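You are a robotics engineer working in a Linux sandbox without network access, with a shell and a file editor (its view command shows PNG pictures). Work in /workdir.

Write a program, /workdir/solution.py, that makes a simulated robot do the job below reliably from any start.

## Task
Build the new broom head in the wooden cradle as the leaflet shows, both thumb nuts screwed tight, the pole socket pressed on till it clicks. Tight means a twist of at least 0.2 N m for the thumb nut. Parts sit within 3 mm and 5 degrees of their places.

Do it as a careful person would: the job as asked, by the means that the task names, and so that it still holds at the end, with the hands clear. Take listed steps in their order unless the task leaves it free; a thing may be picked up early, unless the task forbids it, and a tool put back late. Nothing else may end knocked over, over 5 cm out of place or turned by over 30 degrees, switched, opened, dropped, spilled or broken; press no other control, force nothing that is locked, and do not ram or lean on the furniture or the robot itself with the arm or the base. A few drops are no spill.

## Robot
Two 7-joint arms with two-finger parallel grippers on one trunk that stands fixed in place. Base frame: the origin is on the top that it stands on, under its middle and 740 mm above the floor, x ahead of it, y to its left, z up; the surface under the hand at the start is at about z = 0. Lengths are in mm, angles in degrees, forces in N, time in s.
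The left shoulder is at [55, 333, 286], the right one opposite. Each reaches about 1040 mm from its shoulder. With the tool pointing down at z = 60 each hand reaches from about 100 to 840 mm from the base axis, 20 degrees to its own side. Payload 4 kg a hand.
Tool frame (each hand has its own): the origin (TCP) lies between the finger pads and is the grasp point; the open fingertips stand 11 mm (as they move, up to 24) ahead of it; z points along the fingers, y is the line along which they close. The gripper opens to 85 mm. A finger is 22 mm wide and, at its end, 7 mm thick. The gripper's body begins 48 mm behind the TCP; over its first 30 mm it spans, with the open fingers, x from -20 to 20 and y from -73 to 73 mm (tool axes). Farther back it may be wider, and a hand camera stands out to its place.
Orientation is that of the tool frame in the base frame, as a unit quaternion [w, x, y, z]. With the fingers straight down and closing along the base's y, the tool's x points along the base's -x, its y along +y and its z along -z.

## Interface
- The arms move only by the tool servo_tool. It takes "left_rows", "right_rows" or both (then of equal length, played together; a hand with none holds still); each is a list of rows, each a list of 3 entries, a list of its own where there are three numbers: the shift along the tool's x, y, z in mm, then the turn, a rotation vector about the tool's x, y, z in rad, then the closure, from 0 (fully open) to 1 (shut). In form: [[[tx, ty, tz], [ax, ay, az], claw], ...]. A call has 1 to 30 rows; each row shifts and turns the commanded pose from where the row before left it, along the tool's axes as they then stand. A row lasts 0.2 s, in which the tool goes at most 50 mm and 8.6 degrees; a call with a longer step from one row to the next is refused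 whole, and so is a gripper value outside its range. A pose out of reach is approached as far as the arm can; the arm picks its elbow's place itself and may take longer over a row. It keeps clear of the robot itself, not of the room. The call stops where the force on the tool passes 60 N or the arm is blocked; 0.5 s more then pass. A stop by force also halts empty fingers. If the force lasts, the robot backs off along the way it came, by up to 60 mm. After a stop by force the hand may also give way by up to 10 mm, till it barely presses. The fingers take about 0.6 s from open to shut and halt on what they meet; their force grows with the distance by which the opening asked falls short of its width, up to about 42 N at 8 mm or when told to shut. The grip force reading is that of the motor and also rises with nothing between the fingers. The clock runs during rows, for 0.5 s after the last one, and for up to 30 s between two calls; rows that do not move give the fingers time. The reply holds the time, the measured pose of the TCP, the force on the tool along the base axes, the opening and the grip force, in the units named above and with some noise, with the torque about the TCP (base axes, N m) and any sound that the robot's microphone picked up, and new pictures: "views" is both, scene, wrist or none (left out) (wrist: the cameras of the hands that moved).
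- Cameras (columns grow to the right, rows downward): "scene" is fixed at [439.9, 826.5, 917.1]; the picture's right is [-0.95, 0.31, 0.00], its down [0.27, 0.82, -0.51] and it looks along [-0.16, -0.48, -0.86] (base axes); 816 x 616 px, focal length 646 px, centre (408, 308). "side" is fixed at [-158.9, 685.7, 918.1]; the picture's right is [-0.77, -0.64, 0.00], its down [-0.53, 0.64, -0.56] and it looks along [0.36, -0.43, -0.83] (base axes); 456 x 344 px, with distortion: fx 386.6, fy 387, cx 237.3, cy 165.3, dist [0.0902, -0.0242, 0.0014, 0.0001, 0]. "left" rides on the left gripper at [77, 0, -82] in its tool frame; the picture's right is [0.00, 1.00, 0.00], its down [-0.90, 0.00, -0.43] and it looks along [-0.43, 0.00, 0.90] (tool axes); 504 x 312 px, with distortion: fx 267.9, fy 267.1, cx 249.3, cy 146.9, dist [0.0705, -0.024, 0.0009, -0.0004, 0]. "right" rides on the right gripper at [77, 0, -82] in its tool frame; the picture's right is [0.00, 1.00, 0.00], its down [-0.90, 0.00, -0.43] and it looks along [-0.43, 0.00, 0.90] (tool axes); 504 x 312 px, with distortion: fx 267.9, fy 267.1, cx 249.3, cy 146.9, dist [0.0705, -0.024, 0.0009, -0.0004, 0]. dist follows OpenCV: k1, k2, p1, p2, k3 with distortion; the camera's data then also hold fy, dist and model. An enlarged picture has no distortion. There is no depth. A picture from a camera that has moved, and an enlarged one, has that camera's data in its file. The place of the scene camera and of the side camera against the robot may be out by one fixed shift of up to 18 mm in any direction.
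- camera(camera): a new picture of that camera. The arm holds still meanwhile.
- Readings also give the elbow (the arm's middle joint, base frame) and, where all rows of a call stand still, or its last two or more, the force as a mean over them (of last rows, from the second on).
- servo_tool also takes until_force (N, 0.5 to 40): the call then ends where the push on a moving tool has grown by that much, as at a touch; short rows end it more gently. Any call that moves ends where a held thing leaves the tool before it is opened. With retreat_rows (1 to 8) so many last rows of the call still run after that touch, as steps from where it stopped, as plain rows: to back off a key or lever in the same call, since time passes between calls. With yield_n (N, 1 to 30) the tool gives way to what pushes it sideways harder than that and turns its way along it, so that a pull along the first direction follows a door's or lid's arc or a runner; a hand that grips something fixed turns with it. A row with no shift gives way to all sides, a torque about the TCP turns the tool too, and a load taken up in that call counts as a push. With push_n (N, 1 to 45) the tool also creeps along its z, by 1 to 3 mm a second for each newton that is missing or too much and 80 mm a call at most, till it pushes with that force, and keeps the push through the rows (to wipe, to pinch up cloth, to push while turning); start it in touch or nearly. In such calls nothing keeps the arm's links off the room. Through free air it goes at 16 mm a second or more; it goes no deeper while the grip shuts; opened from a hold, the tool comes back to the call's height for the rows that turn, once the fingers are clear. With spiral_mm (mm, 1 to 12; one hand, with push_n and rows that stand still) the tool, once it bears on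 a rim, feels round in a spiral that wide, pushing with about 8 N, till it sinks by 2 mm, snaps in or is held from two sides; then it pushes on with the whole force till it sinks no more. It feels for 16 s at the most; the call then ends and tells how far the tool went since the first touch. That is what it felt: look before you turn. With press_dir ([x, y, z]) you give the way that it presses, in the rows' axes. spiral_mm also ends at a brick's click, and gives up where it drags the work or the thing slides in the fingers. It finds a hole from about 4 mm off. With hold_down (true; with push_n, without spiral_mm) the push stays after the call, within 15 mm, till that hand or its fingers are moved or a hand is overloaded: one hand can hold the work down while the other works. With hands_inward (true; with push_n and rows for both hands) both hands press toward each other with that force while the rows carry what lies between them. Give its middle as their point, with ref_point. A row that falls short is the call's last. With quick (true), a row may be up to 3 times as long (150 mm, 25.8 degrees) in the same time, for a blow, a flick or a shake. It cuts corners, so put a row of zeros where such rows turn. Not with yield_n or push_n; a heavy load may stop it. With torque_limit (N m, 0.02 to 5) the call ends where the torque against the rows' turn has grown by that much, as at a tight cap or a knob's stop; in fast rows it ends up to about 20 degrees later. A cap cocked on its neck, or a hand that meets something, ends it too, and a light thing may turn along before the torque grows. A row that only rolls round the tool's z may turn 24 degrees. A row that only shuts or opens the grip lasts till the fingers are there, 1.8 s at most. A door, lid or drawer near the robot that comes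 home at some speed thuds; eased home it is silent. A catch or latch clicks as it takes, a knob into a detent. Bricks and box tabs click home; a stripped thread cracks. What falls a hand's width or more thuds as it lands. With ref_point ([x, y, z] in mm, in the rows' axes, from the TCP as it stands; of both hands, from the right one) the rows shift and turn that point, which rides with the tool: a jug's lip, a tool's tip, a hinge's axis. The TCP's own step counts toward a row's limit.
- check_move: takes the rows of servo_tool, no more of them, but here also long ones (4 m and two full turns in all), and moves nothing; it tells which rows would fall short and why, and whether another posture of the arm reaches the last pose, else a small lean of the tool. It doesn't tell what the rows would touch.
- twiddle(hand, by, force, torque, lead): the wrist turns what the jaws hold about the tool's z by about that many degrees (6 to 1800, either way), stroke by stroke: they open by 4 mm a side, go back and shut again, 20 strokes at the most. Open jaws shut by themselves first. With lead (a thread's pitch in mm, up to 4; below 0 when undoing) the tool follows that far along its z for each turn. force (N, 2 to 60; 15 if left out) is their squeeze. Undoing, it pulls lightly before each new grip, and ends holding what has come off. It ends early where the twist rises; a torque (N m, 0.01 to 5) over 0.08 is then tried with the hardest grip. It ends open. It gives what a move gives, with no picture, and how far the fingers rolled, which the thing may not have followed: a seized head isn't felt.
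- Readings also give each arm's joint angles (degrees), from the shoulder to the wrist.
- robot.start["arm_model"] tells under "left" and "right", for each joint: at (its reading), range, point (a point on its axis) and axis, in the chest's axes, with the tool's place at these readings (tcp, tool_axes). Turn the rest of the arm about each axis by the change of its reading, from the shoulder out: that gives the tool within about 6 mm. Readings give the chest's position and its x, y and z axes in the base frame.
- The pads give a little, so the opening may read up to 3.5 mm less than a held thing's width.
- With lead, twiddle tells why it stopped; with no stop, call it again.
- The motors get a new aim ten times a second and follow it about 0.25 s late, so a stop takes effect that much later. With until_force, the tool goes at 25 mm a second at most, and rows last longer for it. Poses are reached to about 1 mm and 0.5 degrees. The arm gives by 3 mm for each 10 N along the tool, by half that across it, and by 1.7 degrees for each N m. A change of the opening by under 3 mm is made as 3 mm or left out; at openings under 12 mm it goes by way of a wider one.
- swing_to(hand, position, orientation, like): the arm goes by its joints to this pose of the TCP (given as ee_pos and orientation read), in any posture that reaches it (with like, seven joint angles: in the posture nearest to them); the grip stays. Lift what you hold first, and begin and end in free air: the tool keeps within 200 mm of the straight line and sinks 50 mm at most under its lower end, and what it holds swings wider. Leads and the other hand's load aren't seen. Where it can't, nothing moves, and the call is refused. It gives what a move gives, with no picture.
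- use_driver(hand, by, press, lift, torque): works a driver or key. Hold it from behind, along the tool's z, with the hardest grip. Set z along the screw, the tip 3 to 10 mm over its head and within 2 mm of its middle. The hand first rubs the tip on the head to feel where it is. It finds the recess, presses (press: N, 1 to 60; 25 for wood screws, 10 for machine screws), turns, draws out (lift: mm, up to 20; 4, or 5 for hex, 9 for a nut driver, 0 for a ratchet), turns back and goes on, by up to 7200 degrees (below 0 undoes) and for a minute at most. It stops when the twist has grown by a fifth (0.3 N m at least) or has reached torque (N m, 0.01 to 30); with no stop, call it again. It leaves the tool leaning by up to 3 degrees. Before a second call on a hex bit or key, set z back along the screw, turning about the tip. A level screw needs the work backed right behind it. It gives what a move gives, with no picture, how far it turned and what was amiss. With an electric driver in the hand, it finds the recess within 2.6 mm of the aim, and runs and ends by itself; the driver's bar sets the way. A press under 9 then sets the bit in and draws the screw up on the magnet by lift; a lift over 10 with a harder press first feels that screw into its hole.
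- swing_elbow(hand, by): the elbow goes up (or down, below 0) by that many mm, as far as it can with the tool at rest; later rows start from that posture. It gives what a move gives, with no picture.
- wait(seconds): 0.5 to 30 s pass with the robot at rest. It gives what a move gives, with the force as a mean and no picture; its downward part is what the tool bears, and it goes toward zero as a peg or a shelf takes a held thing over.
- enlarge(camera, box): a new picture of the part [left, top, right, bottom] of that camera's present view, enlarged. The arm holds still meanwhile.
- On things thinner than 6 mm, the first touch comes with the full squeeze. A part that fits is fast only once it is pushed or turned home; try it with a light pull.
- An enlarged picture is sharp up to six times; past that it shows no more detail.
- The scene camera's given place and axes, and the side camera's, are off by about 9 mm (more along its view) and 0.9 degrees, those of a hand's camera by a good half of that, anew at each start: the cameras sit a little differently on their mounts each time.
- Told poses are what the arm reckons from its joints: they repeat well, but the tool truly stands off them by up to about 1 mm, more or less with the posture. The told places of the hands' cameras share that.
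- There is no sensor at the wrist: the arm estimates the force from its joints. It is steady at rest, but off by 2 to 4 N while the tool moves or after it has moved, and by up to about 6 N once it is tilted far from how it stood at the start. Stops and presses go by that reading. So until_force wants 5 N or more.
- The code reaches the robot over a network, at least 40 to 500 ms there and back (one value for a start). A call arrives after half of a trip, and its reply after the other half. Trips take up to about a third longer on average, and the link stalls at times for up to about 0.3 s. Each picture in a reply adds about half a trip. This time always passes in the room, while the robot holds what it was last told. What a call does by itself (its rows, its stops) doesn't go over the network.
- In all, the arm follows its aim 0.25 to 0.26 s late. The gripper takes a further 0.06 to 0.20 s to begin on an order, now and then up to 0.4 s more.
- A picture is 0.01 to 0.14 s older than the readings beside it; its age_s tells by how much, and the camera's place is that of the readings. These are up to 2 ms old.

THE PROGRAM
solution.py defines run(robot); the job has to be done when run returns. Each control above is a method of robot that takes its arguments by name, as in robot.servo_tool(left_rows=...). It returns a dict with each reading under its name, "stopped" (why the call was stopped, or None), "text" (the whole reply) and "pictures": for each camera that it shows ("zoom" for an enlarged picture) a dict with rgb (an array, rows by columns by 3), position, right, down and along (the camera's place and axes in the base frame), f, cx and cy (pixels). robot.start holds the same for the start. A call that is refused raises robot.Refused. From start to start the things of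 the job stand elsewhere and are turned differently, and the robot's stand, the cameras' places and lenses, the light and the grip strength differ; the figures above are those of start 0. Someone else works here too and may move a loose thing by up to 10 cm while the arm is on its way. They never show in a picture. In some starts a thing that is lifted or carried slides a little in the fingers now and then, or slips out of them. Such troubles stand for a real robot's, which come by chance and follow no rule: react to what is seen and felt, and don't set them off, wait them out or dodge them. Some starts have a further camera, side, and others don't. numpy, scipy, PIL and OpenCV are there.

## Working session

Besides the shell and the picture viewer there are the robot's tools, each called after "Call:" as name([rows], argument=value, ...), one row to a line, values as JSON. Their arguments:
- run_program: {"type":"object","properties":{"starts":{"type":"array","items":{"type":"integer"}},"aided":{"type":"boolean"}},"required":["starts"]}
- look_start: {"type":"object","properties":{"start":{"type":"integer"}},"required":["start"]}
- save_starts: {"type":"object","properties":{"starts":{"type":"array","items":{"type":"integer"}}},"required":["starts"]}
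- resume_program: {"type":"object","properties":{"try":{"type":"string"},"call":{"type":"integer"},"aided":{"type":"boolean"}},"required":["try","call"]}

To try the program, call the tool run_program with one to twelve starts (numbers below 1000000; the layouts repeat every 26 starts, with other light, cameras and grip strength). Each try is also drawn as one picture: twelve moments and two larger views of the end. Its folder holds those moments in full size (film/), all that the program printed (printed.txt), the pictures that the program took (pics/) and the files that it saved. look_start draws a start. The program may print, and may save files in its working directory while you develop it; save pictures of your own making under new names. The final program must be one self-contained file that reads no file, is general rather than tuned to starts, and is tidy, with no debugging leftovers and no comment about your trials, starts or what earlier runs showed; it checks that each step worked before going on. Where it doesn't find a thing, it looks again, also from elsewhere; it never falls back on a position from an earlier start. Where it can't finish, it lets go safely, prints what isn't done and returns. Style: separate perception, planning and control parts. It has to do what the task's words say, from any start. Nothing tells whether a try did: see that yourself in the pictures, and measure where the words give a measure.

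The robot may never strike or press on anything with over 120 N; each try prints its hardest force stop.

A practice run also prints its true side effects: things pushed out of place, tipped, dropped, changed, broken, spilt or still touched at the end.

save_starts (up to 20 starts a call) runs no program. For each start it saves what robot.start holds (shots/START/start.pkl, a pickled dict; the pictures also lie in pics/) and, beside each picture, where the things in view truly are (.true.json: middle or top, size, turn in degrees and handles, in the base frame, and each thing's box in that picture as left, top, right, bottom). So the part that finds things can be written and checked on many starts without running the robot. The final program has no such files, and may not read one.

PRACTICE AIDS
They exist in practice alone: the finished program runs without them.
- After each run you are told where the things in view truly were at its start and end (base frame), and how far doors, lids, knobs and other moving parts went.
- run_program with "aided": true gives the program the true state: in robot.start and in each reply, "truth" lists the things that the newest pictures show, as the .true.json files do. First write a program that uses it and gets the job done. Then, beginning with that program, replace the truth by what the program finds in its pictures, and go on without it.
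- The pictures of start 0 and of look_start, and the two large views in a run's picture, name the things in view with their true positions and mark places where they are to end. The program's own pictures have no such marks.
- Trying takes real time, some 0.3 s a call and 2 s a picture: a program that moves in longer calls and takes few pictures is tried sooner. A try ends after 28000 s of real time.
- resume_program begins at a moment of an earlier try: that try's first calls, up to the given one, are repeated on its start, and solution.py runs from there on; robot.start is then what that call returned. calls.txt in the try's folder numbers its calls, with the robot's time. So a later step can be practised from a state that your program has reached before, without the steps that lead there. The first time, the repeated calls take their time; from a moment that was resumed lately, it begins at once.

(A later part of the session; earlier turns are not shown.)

View /workdir/work/m.png

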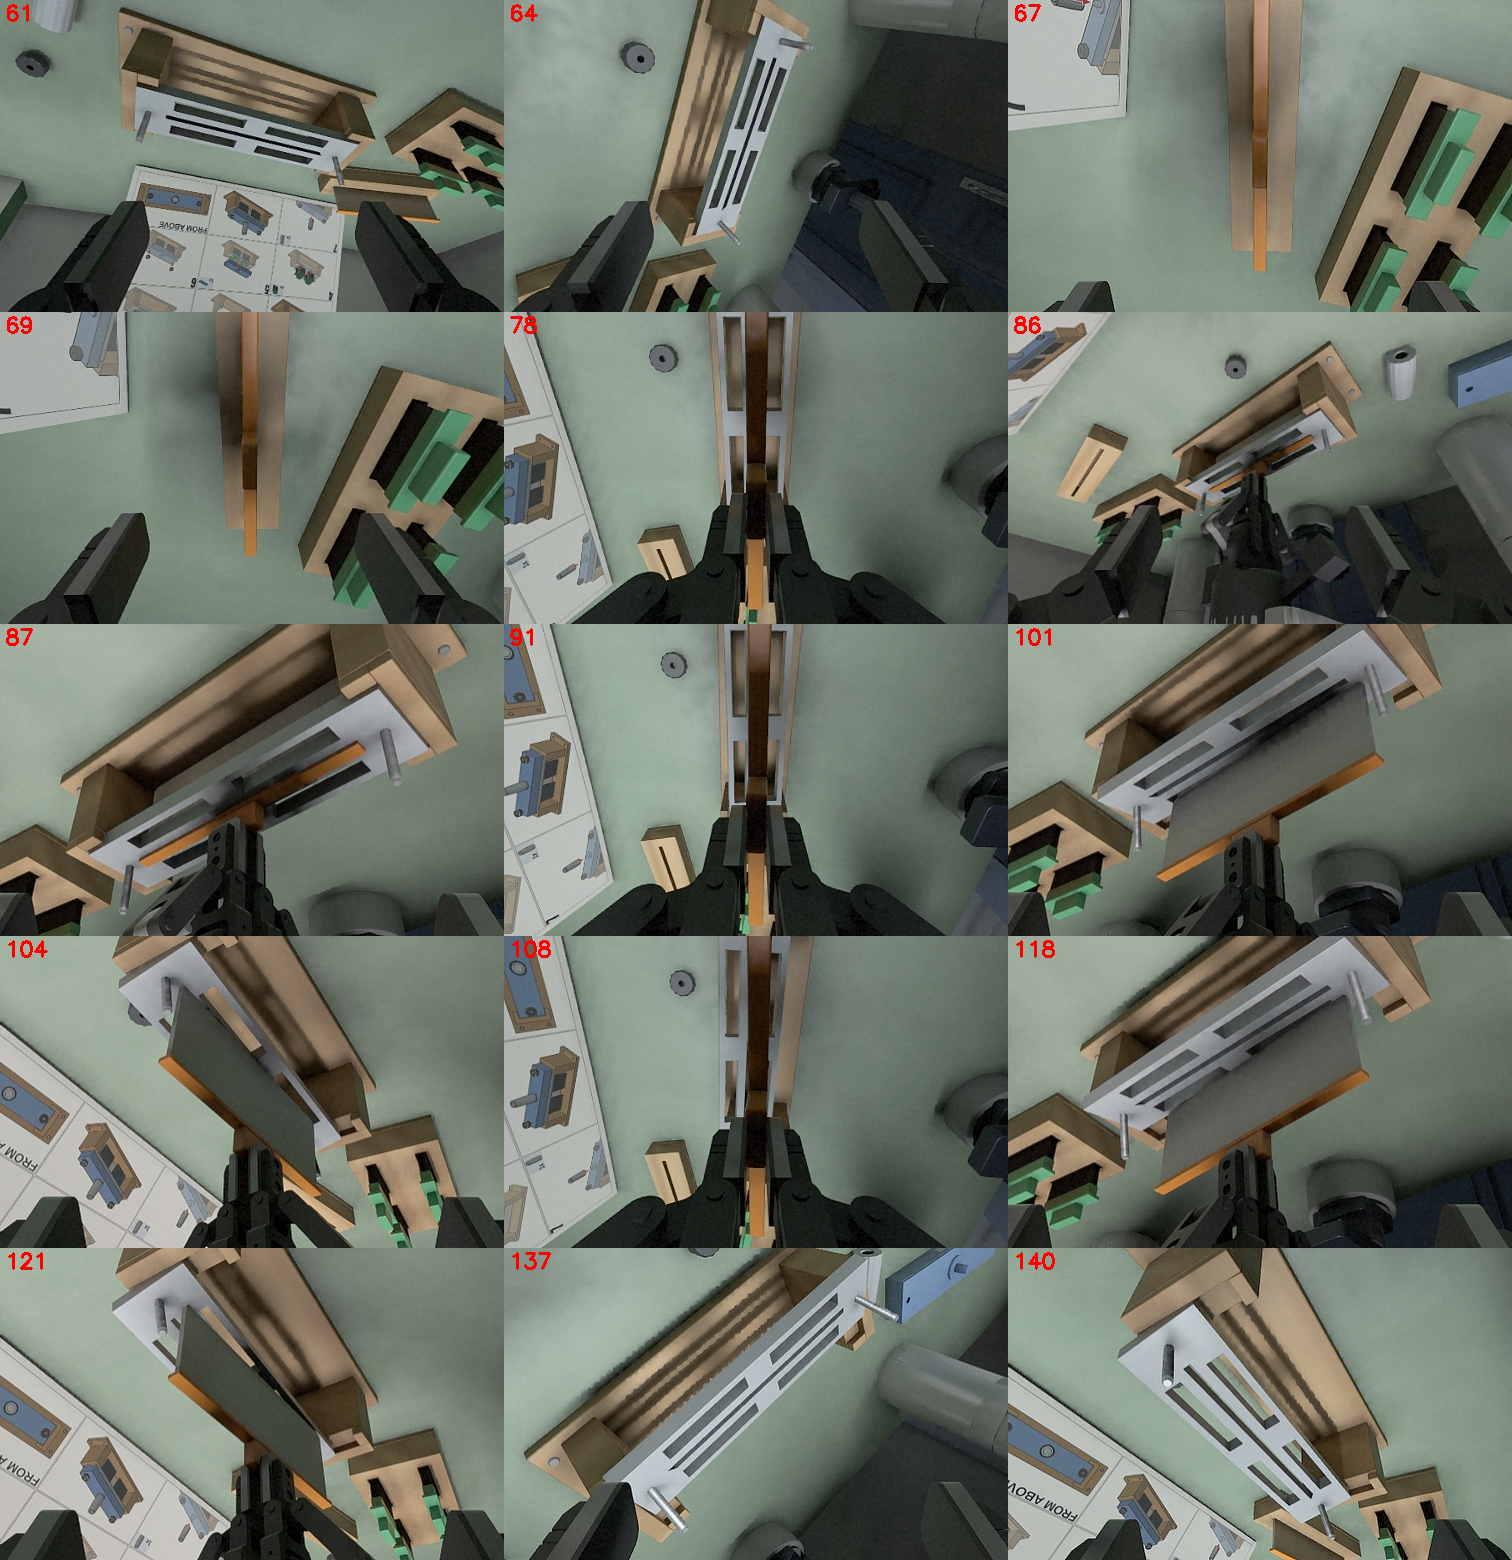

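```bash
cd /workdir && wc -l src/*.py && cat src/60_job.py
```

```text
   201 src/00_geometry.py
   193 src/10_parts.py
   405 src/20_perception.py
   288 src/25_fallen.py
   255 src/30_planning.py
   411 src/35_grasps.py
   206 src/40_control.py
   242 src/50_scout.py
   488 src/60_job.py
  2689 total
# ======================================================================================
# The job
# ======================================================================================

NUT_TORQUE = 0.4
PRESS_FORCES = (20, 30, 38, 45)
ATTEMPTS = 12
MOST_BUMPS = 3
CENTRED = 1.6  # a head this near the middle of the cradle is left as it lies


class Builder:
    """Puts the broom head together, part by part."""

    def __init__(self, robot):
        self.world = World(robot.start)
        self.rig = Rig(robot, self.world)
        self.scout = Scout(self.rig, self.world)
        self.hand = HANDS[0]
        self.thing = None  # the part being worked on
        self.held = None  # its pose in the tool frame
        self.to_do = [(kind, place) for kind, (_, places) in SEATS.items() for place in places]

    @property
    def arm(self):
        return self.rig.arms[self.hand]

    def base_of(self, kind):
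        return self.world.all(SEATS[kind][0])[0]

    def seat(self, kind, place):
        return self.base_of(kind).pose @ shift(*place)

    def frame_seat(self):
        """The frame's place in the cradle, the way round that the frame lies."""
        frame, seat = self.base_of("strip"), self.seat("frame", SEATS["frame"][1][0])
        return min(seat_variants(frame.kind, seat), key=lambda variant: difference(variant, frame.pose)[1])

    def hand_costs(self):
        return {hand: 0.0 if hand == self.hand else 0.7 for hand in HANDS}

    # ---- Taking and setting down

    def face(self, hand, tool, joints):
        """Brings an open hand to where it looks at the part from behind a tool pose."""
        self.rig.park(other_hand(hand))
        self.rig.arms[hand].grip(85)
        self.rig.travel(hand, [(tool @ shift(z=-LOOK_BACK), joints)])

    def approach(self, reach):
        """Comes up to the part, looking from afar and from near; False where it has to be planned anew."""
        thing, known, self.hand = self.thing, self.thing.pose, reach.hand
        self.face(reach.hand, known @ reach.grasp.pose, reach.joints)
        for back in (55, LOOK_BACK, None):
            seen = self.scout.inspect(self.hand, thing)
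            if seen and max(difference(known, thing.pose)) > 12:
                return False
            if seen and back != 55:
                return True
            if not seen and back != LOOK_BACK:
                raise Trouble(f"the {thing.kind} is not where it was")
            self.arm.move(thing.pose @ reach.grasp.pose @ shift(z=-back))

    def close_on(self, thing, reach):
        """Grips the part in front of a hand, which becomes the working one."""
        arm, grasp = self.rig.arms[reach.hand], reach.grasp
        tool = thing.pose @ grasp.pose
        arm.closure = closure_for(opening_for(grasp.width))
        arm.move(tool @ shift(z=-45), rest=2)
        arm.move(tool @ shift(z=-30), speed=40)
        if arm.home_in(tool, speed=25, until_force=10)["stopped"] and difference(arm.measured, tool)[0] > 3:
            raise Trouble(f"the fingers met something on their way to the {thing.kind}")
        arm.grip(0)
        if abs(arm.width - grasp.width) > 3.5 or arm.width < 1.5:
            raise Trouble(f"the fingers did not close on the {thing.kind}")
        self.hand, arm.held_width, arm.held_force = reach.hand, arm.width, arm.grip_force
        self.held = motion(step_of(inverse(arm.measured) @ tool) * (1, 0, 1, 0, 1, 0)) @ inverse(grasp.pose)

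    def pick(self, reach):
        """Takes and lifts the part in front of the hand."""
        self.world.grips.append(self.thing.pose @ reach.grasp.pose)
        self.close_on(self.thing, reach)
        self.thing.origins.append(self.thing.pose)
        self.lift(lift_way(self.thing, self.world))

    def lift(self, way):
        """Raises the held part by the shifts of a way, gently at first."""
        arm, start = self.arm, self.arm.aim
        for step in way:
            gentle = start[:3, 3] + step - arm.aim[:3, 3]
            arm.move(shift(*gentle * min(1, 35 / np.linalg.norm(gentle))) @ arm.aim, speed=50)
            if np.linalg.norm(gentle) > 35:
                arm.move(shift(*step) @ start)
        self.thing.pose = arm.aim @ self.held

    def lift_clear(self):
        self.thing.pose = self.arm.aim @ self.held
        self.lift(lift_way(self.thing, self.world)[-1:] * UPWARD)

    def carry(self, goals):
        """Swings the held part to the first goal (tool pose, joint angles) there is a way to; returns its index."""
        thing, balls = self.thing, self.thing.shape.balls()
        self.world.things.remove(thing)
        self.rig.loads[self.hand] = np.c_[carry(self.held, balls[:, :3]), balls[:, 3]]
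        try:
            return self.rig.travel(self.hand, goals)
        finally:
            thing.pose = self.arm.measured @ self.held
            self.world.things.append(thing)
            self.rig.loads[self.hand] = np.zeros((0, 4))

    def carry_over(self, goals):
        """Takes the held part over the easiest of the goal poses, and returns that one."""
        arm, kind, options = self.arm, self.thing.kind, []
        surroundings = self.rig.surroundings(self.hand, [self.thing])
        for goal in goals:
            tool = goal @ inverse(self.held)
            costs, joints = landing_postures(self.rig.planner, self.hand, kind, tool, arm.width, surroundings, slack=2)
            if len(costs):
                costs = costs + np.abs(joints - arm.joints).max(1) / 120
                options.append((costs.min(), goal, hover(kind, tool), joints[costs.argmin()]))
        options.sort(key=lambda option: option[0])
        return options[self.carry([option[2:] for option in options])][1]

    def hand_over(self, handling, grasp):
        """Passes the held part to the other hand, and returns that one's grasp."""
        giver, taker, thing = self.arm, self.rig.arms[other_hand(self.hand)], self.thing
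        ways = handling.meetings(giver.hand, grasp._replace(pose=inverse(self.held)))
        self.carry([(tool, joints) for cost, tool, joints in ways if np.isfinite(cost)])
        if not self.measure_hold():
            raise Trouble(f"the {thing.kind} was not seen in the fingers")
        options = handling.second_grasps(taker.hand, grasp._replace(pose=inverse(self.held)))
        reach = handling.takeover(taker.hand, options, thing.pose, giver.joints, giver.width)
        if not reach.hand:
            raise NoWay(f"the other hand cannot get at the {thing.kind}")
        self.face(taker.hand, thing.pose @ reach.grasp.pose, reach.joints)
        try:
            self.close_on(thing, reach)
        finally:
            idle = self.rig.arms[other_hand(self.hand)]
            idle.release()
            self.rig.park(idle.hand)
        return reach.grasp

    def lower(self, goal, feel):
        """Lowers the held part till it bears, and returns its height over the goal."""
        arm, depth, tool = self.arm, SEAT_DEPTH[self.thing.kind], goal @ inverse(self.held)
        arm.move(raised(tool, depth + 22))
        arm.move(raised(tool, depth + 5), speed=25, until_force=8)
        height = arm.feel_down(tool) if feel else arm.touch_down(tool)
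        self.thing.pose = arm.measured @ self.held
        return height

    def measure_hold(self, base=None):
        """Learns from the other hand's camera how the part now sits in the fingers; False where that sees nothing."""
        self.thing.pose = self.arm.measured @ self.held
        seen = self.scout.watch(self.hand, self.thing, base)
        self.held = inverse(self.arm.measured) @ self.thing.pose
        return seen

    def check_grip(self):
        """Feels whether a round part, which would roll away if let go, has slid up between the fingers."""
        if self.thing.kind in ROUND and self.arm.grip_changed:
            raise Trouble(f"the {self.thing.kind} has slid off the pads")

    def check_hold(self):
        """Makes sure by feel and by sight how a round part lies between the pads."""
        self.check_grip()
        if self.thing.kind in ROUND and not self.scout.sees_held(self.hand, self.thing):
            if not self.measure_hold():
                raise Trouble(f"the {self.thing.kind} was not seen in the fingers")
            self.rig.park(other_hand(self.hand))

    def line_up(self, base):
        """Refines the place of the part under the hand. Where the cover hides the frame, its seat counts for half."""
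        kind = self.thing.kind
        if kind == "nut":
            base.pose = self.frame_seat()
        if kind != "frame":
            self.scout.line_up(self.hand, base)
        if kind in ("cover", "nut"):
            base.pose = midway(base.pose, self.frame_seat())

    def insert(self, goal):
        """Brings the held part into its seat. Where it stops off its level, the other hand looks why."""
        thing, base = self.thing, self.base_of(self.thing.kind)
        on_base, press_fit = inverse(base.pose) @ goal, thing.kind == "socket"
        for slack in (0, 0, 0) if thing.kind in ROUND else (0, 2.5, 5):
            self.check_hold()
            self.line_up(base)
            goal = base.pose @ on_base
            height = self.lower(goal, feel=True)
            self.check_grip()
            if height < 2.5 and (press_fit or height > -2.5):
                return
            seen = self.measure_hold(base)
            self.rig.park(other_hand(self.hand))
            if thing.sits_in(goal, slack) if seen else press_fit:
                return
            self.lift_clear()
        raise Trouble(f"the {thing.kind} did not go into its place")

    def set_down(self, goal):
        """Sets the held part down away from the broom head."""
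        self.lower(goal, feel=goal[2, 3] > 3 and goal[2, 2] > 0.9)
        self.thing.pose[2, 3] = goal[2, 3]

    def drag(self, reach, goal):
        """Bears on the part in front of the hand with the shut fingertips and draws it to a goal."""
        arm, tool = self.arm, self.thing.pose @ reach.grasp.pose
        arm.closure = 1.0
        arm.move(tool @ shift(z=-45), rest=3)
        arm.move(tool @ shift(z=-16), speed=40)
        arm.home_in(tool @ shift(z=6), speed=10, until_force=6)
        arm.move(raised(arm.measured, -3), speed=10)
        arm.move(goal @ inverse(self.thing.pose) @ arm.aim, speed=25, until_force=18)
        self.thing.pose = goal

    def let_go(self):
        """Frees the working hand: what it holds goes back to where it was taken from, or else straight down."""
        if self.arm.held_width:
            try:
                self.rig.park(other_hand(self.hand))
                self.lift_clear()
                self.set_down(self.carry_over(self.thing.origins))
            except Dropped:
                pass
            except Trouble:
                self.arm.touch_down(raised(self.arm.measured, -self.thing.corners[:, 2].min()))
        if self.arm.closure:
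            self.arm.release(70)

    def choose(self, kind, place):
        """The handling and the plan for the loose part that is easiest to take to a place."""
        for thing in self.world.loose(kind):
            if kind == "socket" and not thing.examined:
                self.thing = thing
                if not self.scout.tell_ends(nearest_hand(thing), thing):
                    raise Trouble(f"the {kind} is not where it was")
                thing.examined = True
        handlings = [Handling(self.rig.planner, thing, self.seat(kind, place)) for thing in self.world.loose(kind)]
        plans = [(handling, handling.plan(self.hand_costs())) for handling in handlings]
        if not any(plan.reach.hand for _, plan in plans):
            self.thing = next(iter(self.world.loose(kind)), None)
            raise NoWay(f"no {kind} was found that a hand can take")
        return min(plans, key=lambda pair: pair[1].reach.cost)

    def bring(self, kind, place):
        """One go at taking a loose part to its place, or to somewhere from which that is easier."""
        handling, (reach, route, goals) = self.choose(kind, place)
        self.thing = handling.thing
        if not self.approach(reach):
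            return
        if route == "drag":
            self.drag(reach, goals[0])
        else:
            self.pick(reach)
        if route == "table":
            self.set_down(self.carry_over(goals))
        if route in ("table", "drag"):
            self.arm.release()
            if self.thing.fallen:
                self.find_again(kind, self.thing.middle, anyhow=True)
            return
        if route == "other hand":
            grasp = self.hand_over(handling, reach.grasp)
            if not (grasp.seating or self.hand_over(handling, grasp).seating):
                raise Trouble(f"no hand got a fit grip on the {kind}")
        self.insert(self.carry_over(goals))
        self.arm.release()
        if not self.scout.examine(self.hand, self.thing):
            raise Trouble(f"the {kind} is not where it was let go")
        self.note_seat(self.thing)
        if not self.thing.seated:
            raise Trouble(f"the {kind} does not sit in its place")

    def note_seat(self, thing):
        """Marks a part as seated if it was seen in one of its places."""
        for seat in [self.seat(thing.kind, place) for place in SEATS[thing.kind][1]]:
            if thing.sits_in(seat):
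                thing.seated = True
                if thing.kind not in ROUND:
                    thing.level(seat[2, 3])

    def find_again(self, kind, point, anyhow):
        """Looks for the part being worked on: as it stood at the start, or else however it may lie."""
        likely = [self.seat(kind, place) for place in SEATS[kind][1] if not self.occupant(kind, place)]
        if anyhow and self.thing in self.world.loose(kind):
            self.world.things.remove(self.thing)
            likely += [self.thing.pose, *self.thing.origins]
        else:
            self.scout.search(self.hand, point)
        if self.scout.missing(kind):
            thing = self.scout.find_fallen(self.hand, kind, point, likely)
            if thing:
                self.note_seat(thing)

    # ---- Screwing and pressing

    def get_over(self, height, width):
        """Brings a hand straight over the seated part, and returns its pose at this height on the part."""
        self.hand, tool, joints = plan_upright(self.rig.planner, self.thing, height, width, self.hand_costs())
        self.face(self.hand, tool, joints)
        if self.thing.kind == "nut" and not self.scout.inspect(self.hand, self.thing):
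            raise Trouble("the nut is not on its stud")
        tool[:2, 3] = self.thing.pose[:2, 3]
        self.arm.closure = closure_for(width)
        self.arm.move(raised(tool, 35), rest=2)
        self.arm.move(raised(tool, 22), speed=40)
        return tool

    def tighten(self):
        """Screws the nut down till the twist rises to the torque."""
        tool = self.get_over(27, 42)
        if self.arm.home_in(tool, speed=25, until_force=10)["stopped"]:
            raise Trouble("the fingers met something on their way to the nut")
        for _ in range(5):
            reason = self.arm.screw(1800, NUT_TORQUE, 1)["stopped"]
            if reason:
                break
        if "torque asked" not in (reason or ""):
            raise Trouble("the nut did not get tight")

    def press(self):
        """Presses the socket down with the shut fingers, harder and harder till it clicks, and then once more."""
        tool = self.get_over(60 + fingertip(0), 0)
        arm, clicked = self.arm, False
        arm.touch_down(tool)
        for force in PRESS_FORCES:
            reply = arm.move(arm.aim, rest=10, push_n=force)
            if clicked:
                break
            clicked = "heard: snap" in reply["text"]
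        else:
            arm.move(raised(arm.aim, -3), speed=5, rest=3)
        arm.move(raised(arm.measured, 40))

    def fasten(self, place):
        """Screws or presses the seated part home, and looks whether it got there."""
        thing = self.thing
        (self.tighten if thing.kind == "nut" else self.press)()
        self.arm.release()
        home = raised(self.seat(thing.kind, place), -HOME_TRAVEL[thing.kind])
        if not self.scout.examine(self.hand, thing) or thing.off_level(home) > SEATED:
            raise Trouble(f"the {thing.kind} was not seen to be home")

    # ---- Putting things right

    def face_head(self, part, goal):
        """Brings a hand in front of a long part of the head that is to go to a goal, and returns its reach."""
        riders = [thing for thing in self.world.things if thing.seated and thing.kind not in ROUND]
        reach = Handling(self.rig.planner, part, goal, riders).pick_for(part, [goal], self.hand_costs())
        if not reach.hand:
            raise NoWay("no hand can get at the head")
        self.hand = reach.hand
        self.face(reach.hand, part.pose @ reach.grasp.pose, reach.joints)
        return reach

    def reseat(self, frame, seat):
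        """Lifts the head a little and sets it into the cradle."""
        reach = self.face_head(frame, seat)
        try:
            self.close_on(frame, reach)
            self.arm.move(raised(self.arm.aim, 12), speed=25)
            self.arm.move(raised(seat @ inverse(self.held), 16), speed=25)
            self.arm.feel_down(seat @ inverse(self.held))
        finally:
            self.arm.release()

    def check_head(self):
        """Looks whether what has been built lies level in the cradle, and sets it back where it has ridden up."""
        parts = [thing for thing in self.world.things if thing.seated]
        if not parts:
            return
        frame, seat = self.base_of("strip"), self.frame_seat()
        top = next((part for part in parts if part.kind == "cover"), frame)
        places = [inverse(frame.pose) @ part.pose for part in parts]

        def put_head(pose):
            for part, place in zip(parts, places):
                part.pose = pose @ place

        for _ in range(3):
            known = frame.pose
            if not self.scout.examine(self.hand, top):
                raise Trouble("the head is no longer in the cradle")
            put_head(top.pose @ inverse(places[parts.index(top)]))
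            try:
                if frame.sits_in(seat):
                    return
                self.reseat(frame, seat)
                known = seat
            finally:
                put_head(known)
        raise Trouble("the head does not lie level in the cradle")

    def centre_head(self):
        """Slides the finished head to the middle of its play in the cradle; False where it lies there already.

        The cover has play on the frame too, so only part of its offset is taken out.
        """
        cover = self.base_of("socket")
        offset = self.scout.off_centre(self.hand, cover, self.base_of("frame"))
        if np.linalg.norm(offset) < CENTRED:
            return False
        try:
            reach = self.face_head(cover, cover.pose)
            self.scout.inspect(self.hand, cover)
            self.close_on(cover, reach)
            self.arm.home_in(shift(*-0.75 * offset) @ self.arm.measured, speed=5, rest=3, until_force=12)
        except Trouble as error:
            print(f"While centring the head: {error}.")
        if self.arm.closure:
            self.arm.release()
        return True

    def recover(self, kind, trouble, anyhow):
        """After a trouble: frees the hands, checks the head and finds the part again."""
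        thing = self.thing
        point = trouble.point if isinstance(trouble, Dropped) else (thing or self.base_of(kind)).middle
        self.let_go()
        self.check_head()
        if thing and thing.seated:
            thing.seated = False
            if self.scout.examine(self.hand, thing):
                self.note_seat(thing)
        if not (thing and thing.seated):
            self.find_again(kind, point, anyhow or bool(thing and (thing.origins or thing.fallen)))

    # ---- The whole job

    def occupant(self, kind, place):
        """The part that is seated at a place, if any."""
        spot = self.seat(kind, place)[:2, 3]
        return next((thing for thing in self.world.all(kind)
                     if thing.seated and np.linalg.norm(thing.pose[:2, 3] - spot) < 10), None)

    def install(self, kind, place):
        """Fills one place, going on from what is then seen where a step does not work out."""
        self.thing, trouble, troubles = None, None, 0
        for _ in range(ATTEMPTS):
            try:
                if trouble:
                    self.recover(kind, trouble, anyhow=troubles % 2 == 0)
                trouble = None
                if not self.occupant(kind, place):
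                    self.bring(kind, place)
                if self.occupant(kind, place):
                    self.thing = self.occupant(kind, place)
                    if kind in HOME_TRAVEL:
                        self.fasten(place)
                    return
            except Trouble as error:
                if self.rig.bumps >= MOST_BUMPS:
                    raise
                print(f"While fitting the {kind}: {error}.")
                trouble, troubles = error, troubles + 1
        raise trouble or Trouble(f"the {kind} could not be brought to its place")

    def build(self):
        self.scout.survey()
        while self.to_do:
            self.install(*self.to_do[0])
            self.to_do.pop(0)
        self.check_head()
        for _ in range(2):
            if not self.centre_head():
                break
            self.check_head()

    def stand_back(self):
        """Lets go of anything that is held and takes both hands away, as far as that can be done safely."""
        for step in (self.let_go, lambda: self.rig.park(self.hand), lambda: self.rig.park(other_hand(self.hand))):
            try:
                step()
            except Exception as trouble:
                print(f"While standing back: {trouble}.")


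def run(robot):
    builder = Builder(robot)
    try:
        builder.build()
        print("The broom head is built.")
    except Exception as trouble:
        left = ", ".join(kind for kind, _ in builder.to_do) or "the last check of the head"
        print(f"Stopped because {trouble}. Not done: {left}.")
    builder.stand_back()
```

```bash
cd /workdir && cat work/build.sh work/hooks.py work/exp0.py && ls work && ls -d runs/* tries/* 2>/dev/null | tail -20; ls
```

```text
#!/bin/bash
# build.sh [exp file] : dev build ; build.sh final : clean build
cd /workdir
if [ "$1" = final ]; then cat src/*.py > solution.py; else cat src/*.py $1 > solution.py; sed '/#HOOKS/r work/hooks.py' work/dev.py >> solution.py; fi
cat src/*.py > work/lib.py
python3 -c "import ast;ast.parse(open('solution.py').read())"
def _s_inspect(s, a, r, pre):
    t = a[1]
    if pre is None: return t.pose.copy()
    return f'{t.kind} {a[0][0]} {r} sup {t.score:.2f} mid {t.middle} moved {_st(inverse(pre) @ t.pose)}' + _true(t)
def _s_touch(s, a, r, pre):
    return 1 if pre is None else f'err {s.measured[:3,3]-a[0][:3,3]} F {s.readings[s.hand+"_ft_force"]}'
for _n in ('inspect', 'line_up', 'examine', 'tell_ends', 'watch'): _wrap(Scout, _n, _s_inspect)
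_wrap(Arm, 'touch_down', _s_touch)
_wrap(Scout, 'take_stock', lambda s, a, r, pre: 1 if pre is None else f'missing {r} ' + ' '.join(f'{t.kind[:2]}{t.score:.2f}' for t in s.world.things))
_wrap(Builder, 'pick', lambda s, a, r, pre: 1 if pre is None else f'{a[0].hand} cost {a[0].cost:.1f} tilt {slant(s.arm.aim[:3,2]):.0f} w {s.arm.width} t {s.arm.readings["clock"]:.0f}')
_wrap(Builder, 'bring', lambda s, a, r, pre: 1 if pre is None else f'----- seated {s.thing.seated} h {s.thing.off_level(s.seat(*a)):.1f} real {time.time()-s.rig.robot.t0:.0f}')
_wrap(Builder, 'fasten', lambda s, a, r, pre: 1 if pre is None else f'----- {r} h {s.thing.off_level(raised(s.seat(s.thing.kind, a[0]), -HOME_TRAVEL[s.thing.kind])):.1f}')
_wrap(Builder, 'let_go', lambda s, a, r, pre: 1)
def _verbose(cls, name):
    f = getattr(cls, name)
    def g(*a, **k):
        global VERBOSE
        v = VERBOSE; VERBOSE = 1
        try: return f(*a, **k)
        finally: VERBOSE = v
    setattr(cls, name, g)
if globals().get('TALK'): _verbose(Builder, 'press'); _verbose(Builder, 'tighten')
if globals().get('SKIP_NUTS'):
    _fasten = Builder.fasten; Builder.fasten = lambda s, p: s.thing.kind == 'nut' or _fasten(s, p)
_wrap(Arm, 'feel_round', lambda s, a, r, pre: s.measured if pre is None else f'{s.measured[:3,3]-pre[:3,3]}')
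if globals().get('WATCH'):
    _lower = Builder.lower
    def _lw(s, goal, feel):
        h = _lower(s, goal, feel)
        if feel and s.thing.kind in WATCH and not getattr(s.thing, 'w', 0): s.thing.w = 1; return 99
        return h
    Builder.lower = _lw
_wrap(Scout, 'make_sure', lambda s, a, r, pre: a[0].middle if pre is None else f'{pre} -> ' + (f'{r.score:.2f} {r.middle}' + _true(r) if r else 'None'))
_wrap(Scout, 'find_fallen', lambda s, a, r, pre: 1 if pre is None else f'{a[1]} {bool(r)}')
_wrap(Handling, 'plan', lambda s, a, r, pre: time.time() if pre is None else f'{r.route} {r.reach.hand} {r.reach.cost:.1f} w{r.reach.grasp and r.reach.grasp.width} {time.time() - pre:.0f}s' if s.thing.fallen or r.route != 'seat' else '')
_wrap(Builder, 'hand_over', lambda s, a, r, pre: 1 if pre is None else f'{s.hand} w {s.arm.width} t {s.arm.readings["clock"]:.0f}')
if globals().get('LOST'):
    _bring = Builder.bring; _L = [LOST]
    def _br(s, kind, place):
        if _L:
            _L.pop(); s.thing = min(s.world.loose(kind), key=lambda t: np.linalg.norm(t.middle - s.arm.measured[:3, 3])); s.thing.origins.append(s.thing.pose)
            raise Dropped(s.arm.measured[:3, 3] if LOST == 1 else np.array(LOST))
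        return _bring(s, kind, place)
    Builder.bring = _br
if globals().get('DROP'):
    _carry = Builder.carry
    def _ca(s, goals):
        todo = DROP.get(s.thing.kind)
        frac = todo.pop(0) if todo and not s.thing.fallen else None
        if frac is None: return _carry(s, goals)
        frac, lean = frac if isinstance(frac, tuple) else (frac, 0)
        joints = s.arm.joints + frac * (goals[0][1] - s.arm.joints); chain = s.rig.planner.chains[s.hand]
        _carry(s, s.rig.ranked(s.hand, [raised(chain.place(joints)[0][0], dz) @ turn('x', lean) for dz in (20, 60, 100)], 3)[:2])
        s.arm.grip(85); s.arm.move(s.arm.aim, rest=4); note('DROPPED at', s.arm.measured[:3, 3])
        raise Dropped(s.arm.measured[:3, 3])
    Builder.carry = _ca
if globals().get('STOP_AFTER'):
    _inst = Builder.install
    def _in(s, kind, place):
        if kind == STOP_AFTER: raise SystemExit('stop')
        _inst(s, kind, place)
    Builder.install = _in
if globals().get('MAX_TROUBLES'):
    _lg = Builder.let_go; _N = []
    def _lg2(s):
        _N.append(1)
        if len(_N) > MAX_TROUBLES: raise SystemExit('too many troubles')
        _lg(s)
    Builder.let_go = _lg2
_wrap(Builder, 'reseat', lambda s, a, r, pre: 1 if pre is None else 'done')
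_wrap(Builder, 'recover', lambda s, a, r, pre: 1 if pre is None else '')
_build = Builder.build
def _bu(s):
    try: _build(s)
    except Exception:
        import traceback; note('EXC', traceback.format_exc()[-900:]); raise
Builder.build = _bu
if globals().get('FLIP'):
    _br2 = Builder.bring
    def _fl(s, kind, place):
        rolls = FLIP.pop(kind, None)
        if not rolls: return _br2(s, kind, place)
        for roll in rolls:
            t = s.thing = min(s.world.loose(kind), key=lambda t: (not t.fallen, np.linalg.norm(t.middle - (400, 0, 0))))
            if kind == 'socket' and not t.examined: s.scout.tell_ends(nearest_hand(t), t)
            t.fallen = True; H = Handling(s.rig.planner, t, s.seat(kind, place)); x, y = next(free_spots(t, s.world))
            goals = [g for h in (-90, -135, -45, 180, 0) for g in seat_variants(kind, rest_pose(kind, x, y, h, roll))]
            reach = H.pick_for(t, goals, s.hand_costs()); note('FLIP', roll, reach.cost)
            s.approach(reach); s.pick(reach); s.set_down(s.carry_over(goals)); s.arm.release(); s.find_again(kind, t.middle, True)
        s.thing = next(t for t in s.world.loose(kind) if t.fallen)
    Builder.bring = _fl
if globals().get('RIDE'):
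    _inst2 = Builder.install
    def _ri(s, kind, place):
        if kind in RIDE:
            off = RIDE.pop(kind); parts = [t for t in s.world.things if t.seated]; frame = s.base_of('strip')
            s.reseat(frame, s.seat('frame', SEATS['frame'][1][0]) @ shift(*off[:2]) @ turn('z', off[2])); note('RIDDEN')
            s.check_head()
        _inst2(s, kind, place)
    Builder.install = _ri
if globals().get('CHECK_FIRST'):
    _bu3 = Builder.build
    def _cf(s):
        for t in s.world.things: t.seated = t.seated or t.kind in CHECK_FIRST
        s.to_do = [e for e in s.to_do if e[0] not in CHECK_FIRST]; s.check_head(); _bu3(s)
    Builder.build = _cf
_verbose(Builder, 'drag')
_co = Builder.close_on
def _co2(s, thing, reach):
    try: return _co(s, thing, reach)
    except Trouble:
        a = s.rig.arms[reach.hand]; tool = thing.pose @ reach.grasp.pose
        note('Error close_on off', _st(inverse(tool) @ a.measured), 'w', a.width, reach.grasp.width, 'tipz', carry(a.measured @ shift(z=fingertip(a.width)), tip_corners(a.width - 16))[:, 2].min().round(1), 'grasp', _st(reach.grasp.pose)); raise
Builder.close_on = _co2
def _tc(k):
    return [x['centre'][:2] for n, kk, o in LOG[-5:] for x in o.get('truth', []) if KINDS.get(x['name']) == k][-1:]
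_wrap(Scout, 'off_centre', lambda s, a, r, pre: 1 if pre is None else f'{r} true {_tc("cover")}')
_verbose(Builder, 'centre_head')
MAX_TROUBLES = 8
a.py
a.txt
all0.png
all1.png
b.py
b.txt
build.sh
c.py
cal25.py
cases
cases.py
ce.py
dev.py
df2.py
df3.py
dimfit.py
es.py
ev.py
ex_base.py
exp0.py
exp1.py
exp2.py
exp3.py
exp_close.py
exp_survey.py
far.py
fars
fd.py
ff.py
fit1.pkl
fit2.pkl
fp.py
fq.py
hooks.py
ih.py
jumps.py
lay.png
lay.py
lc.py
leaf.png
lib.py
lineups.pkl
lk.py
lu.png
lu.py
lu2.py
lu3.py
lu4.py
lu5.py
lu6.py
lu7.py
lu_nut.png
lu_socket.png
lw.py
m.png
m1.png
m2.png
mont.py
ms.py
ms2.py
na.py
nb.sh
nn.py
np.py
nutfit.py
nutfit2.py
pp.py
pv.py
q1.py
q10.py
q2.py
q3.py
q4.py
q5.py
q6.py
q7.py
q8.py
q9.py
rp.py
src_v1
src_v10
src_v11
src_v2
src_v3
src_v4
src_v5
src_v6
src_v7
src_v8
src_v9
st.py
sub.py
sw.py
sw_035.pkl
sw_036.pkl
t1.py
tc.py
te.py
tf.py
tf2.py
tf3.py
ti.py
tr.py
ts.py
tw.py
u.py
v1.py
v2.py
v3.py
v4.py
wd.py
wf.py
wg.py
runs/050_start25
runs/051_start25
runs/052_start25
runs/053_start25
runs/054_start25
runs/055_start24
runs/056_start25
runs/057_start25
runs/058_start22
runs/058_start23
runs/058_start25
runs/058_start46
runs/058_start49
runs/058_start50
runs/059_start30544
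runs/059_start30571
runs/059_start30598
runs/059_start30625
runs/059_start30652
runs/059_start30679
pics
runs
shots
solution.py
src
start0
work
```

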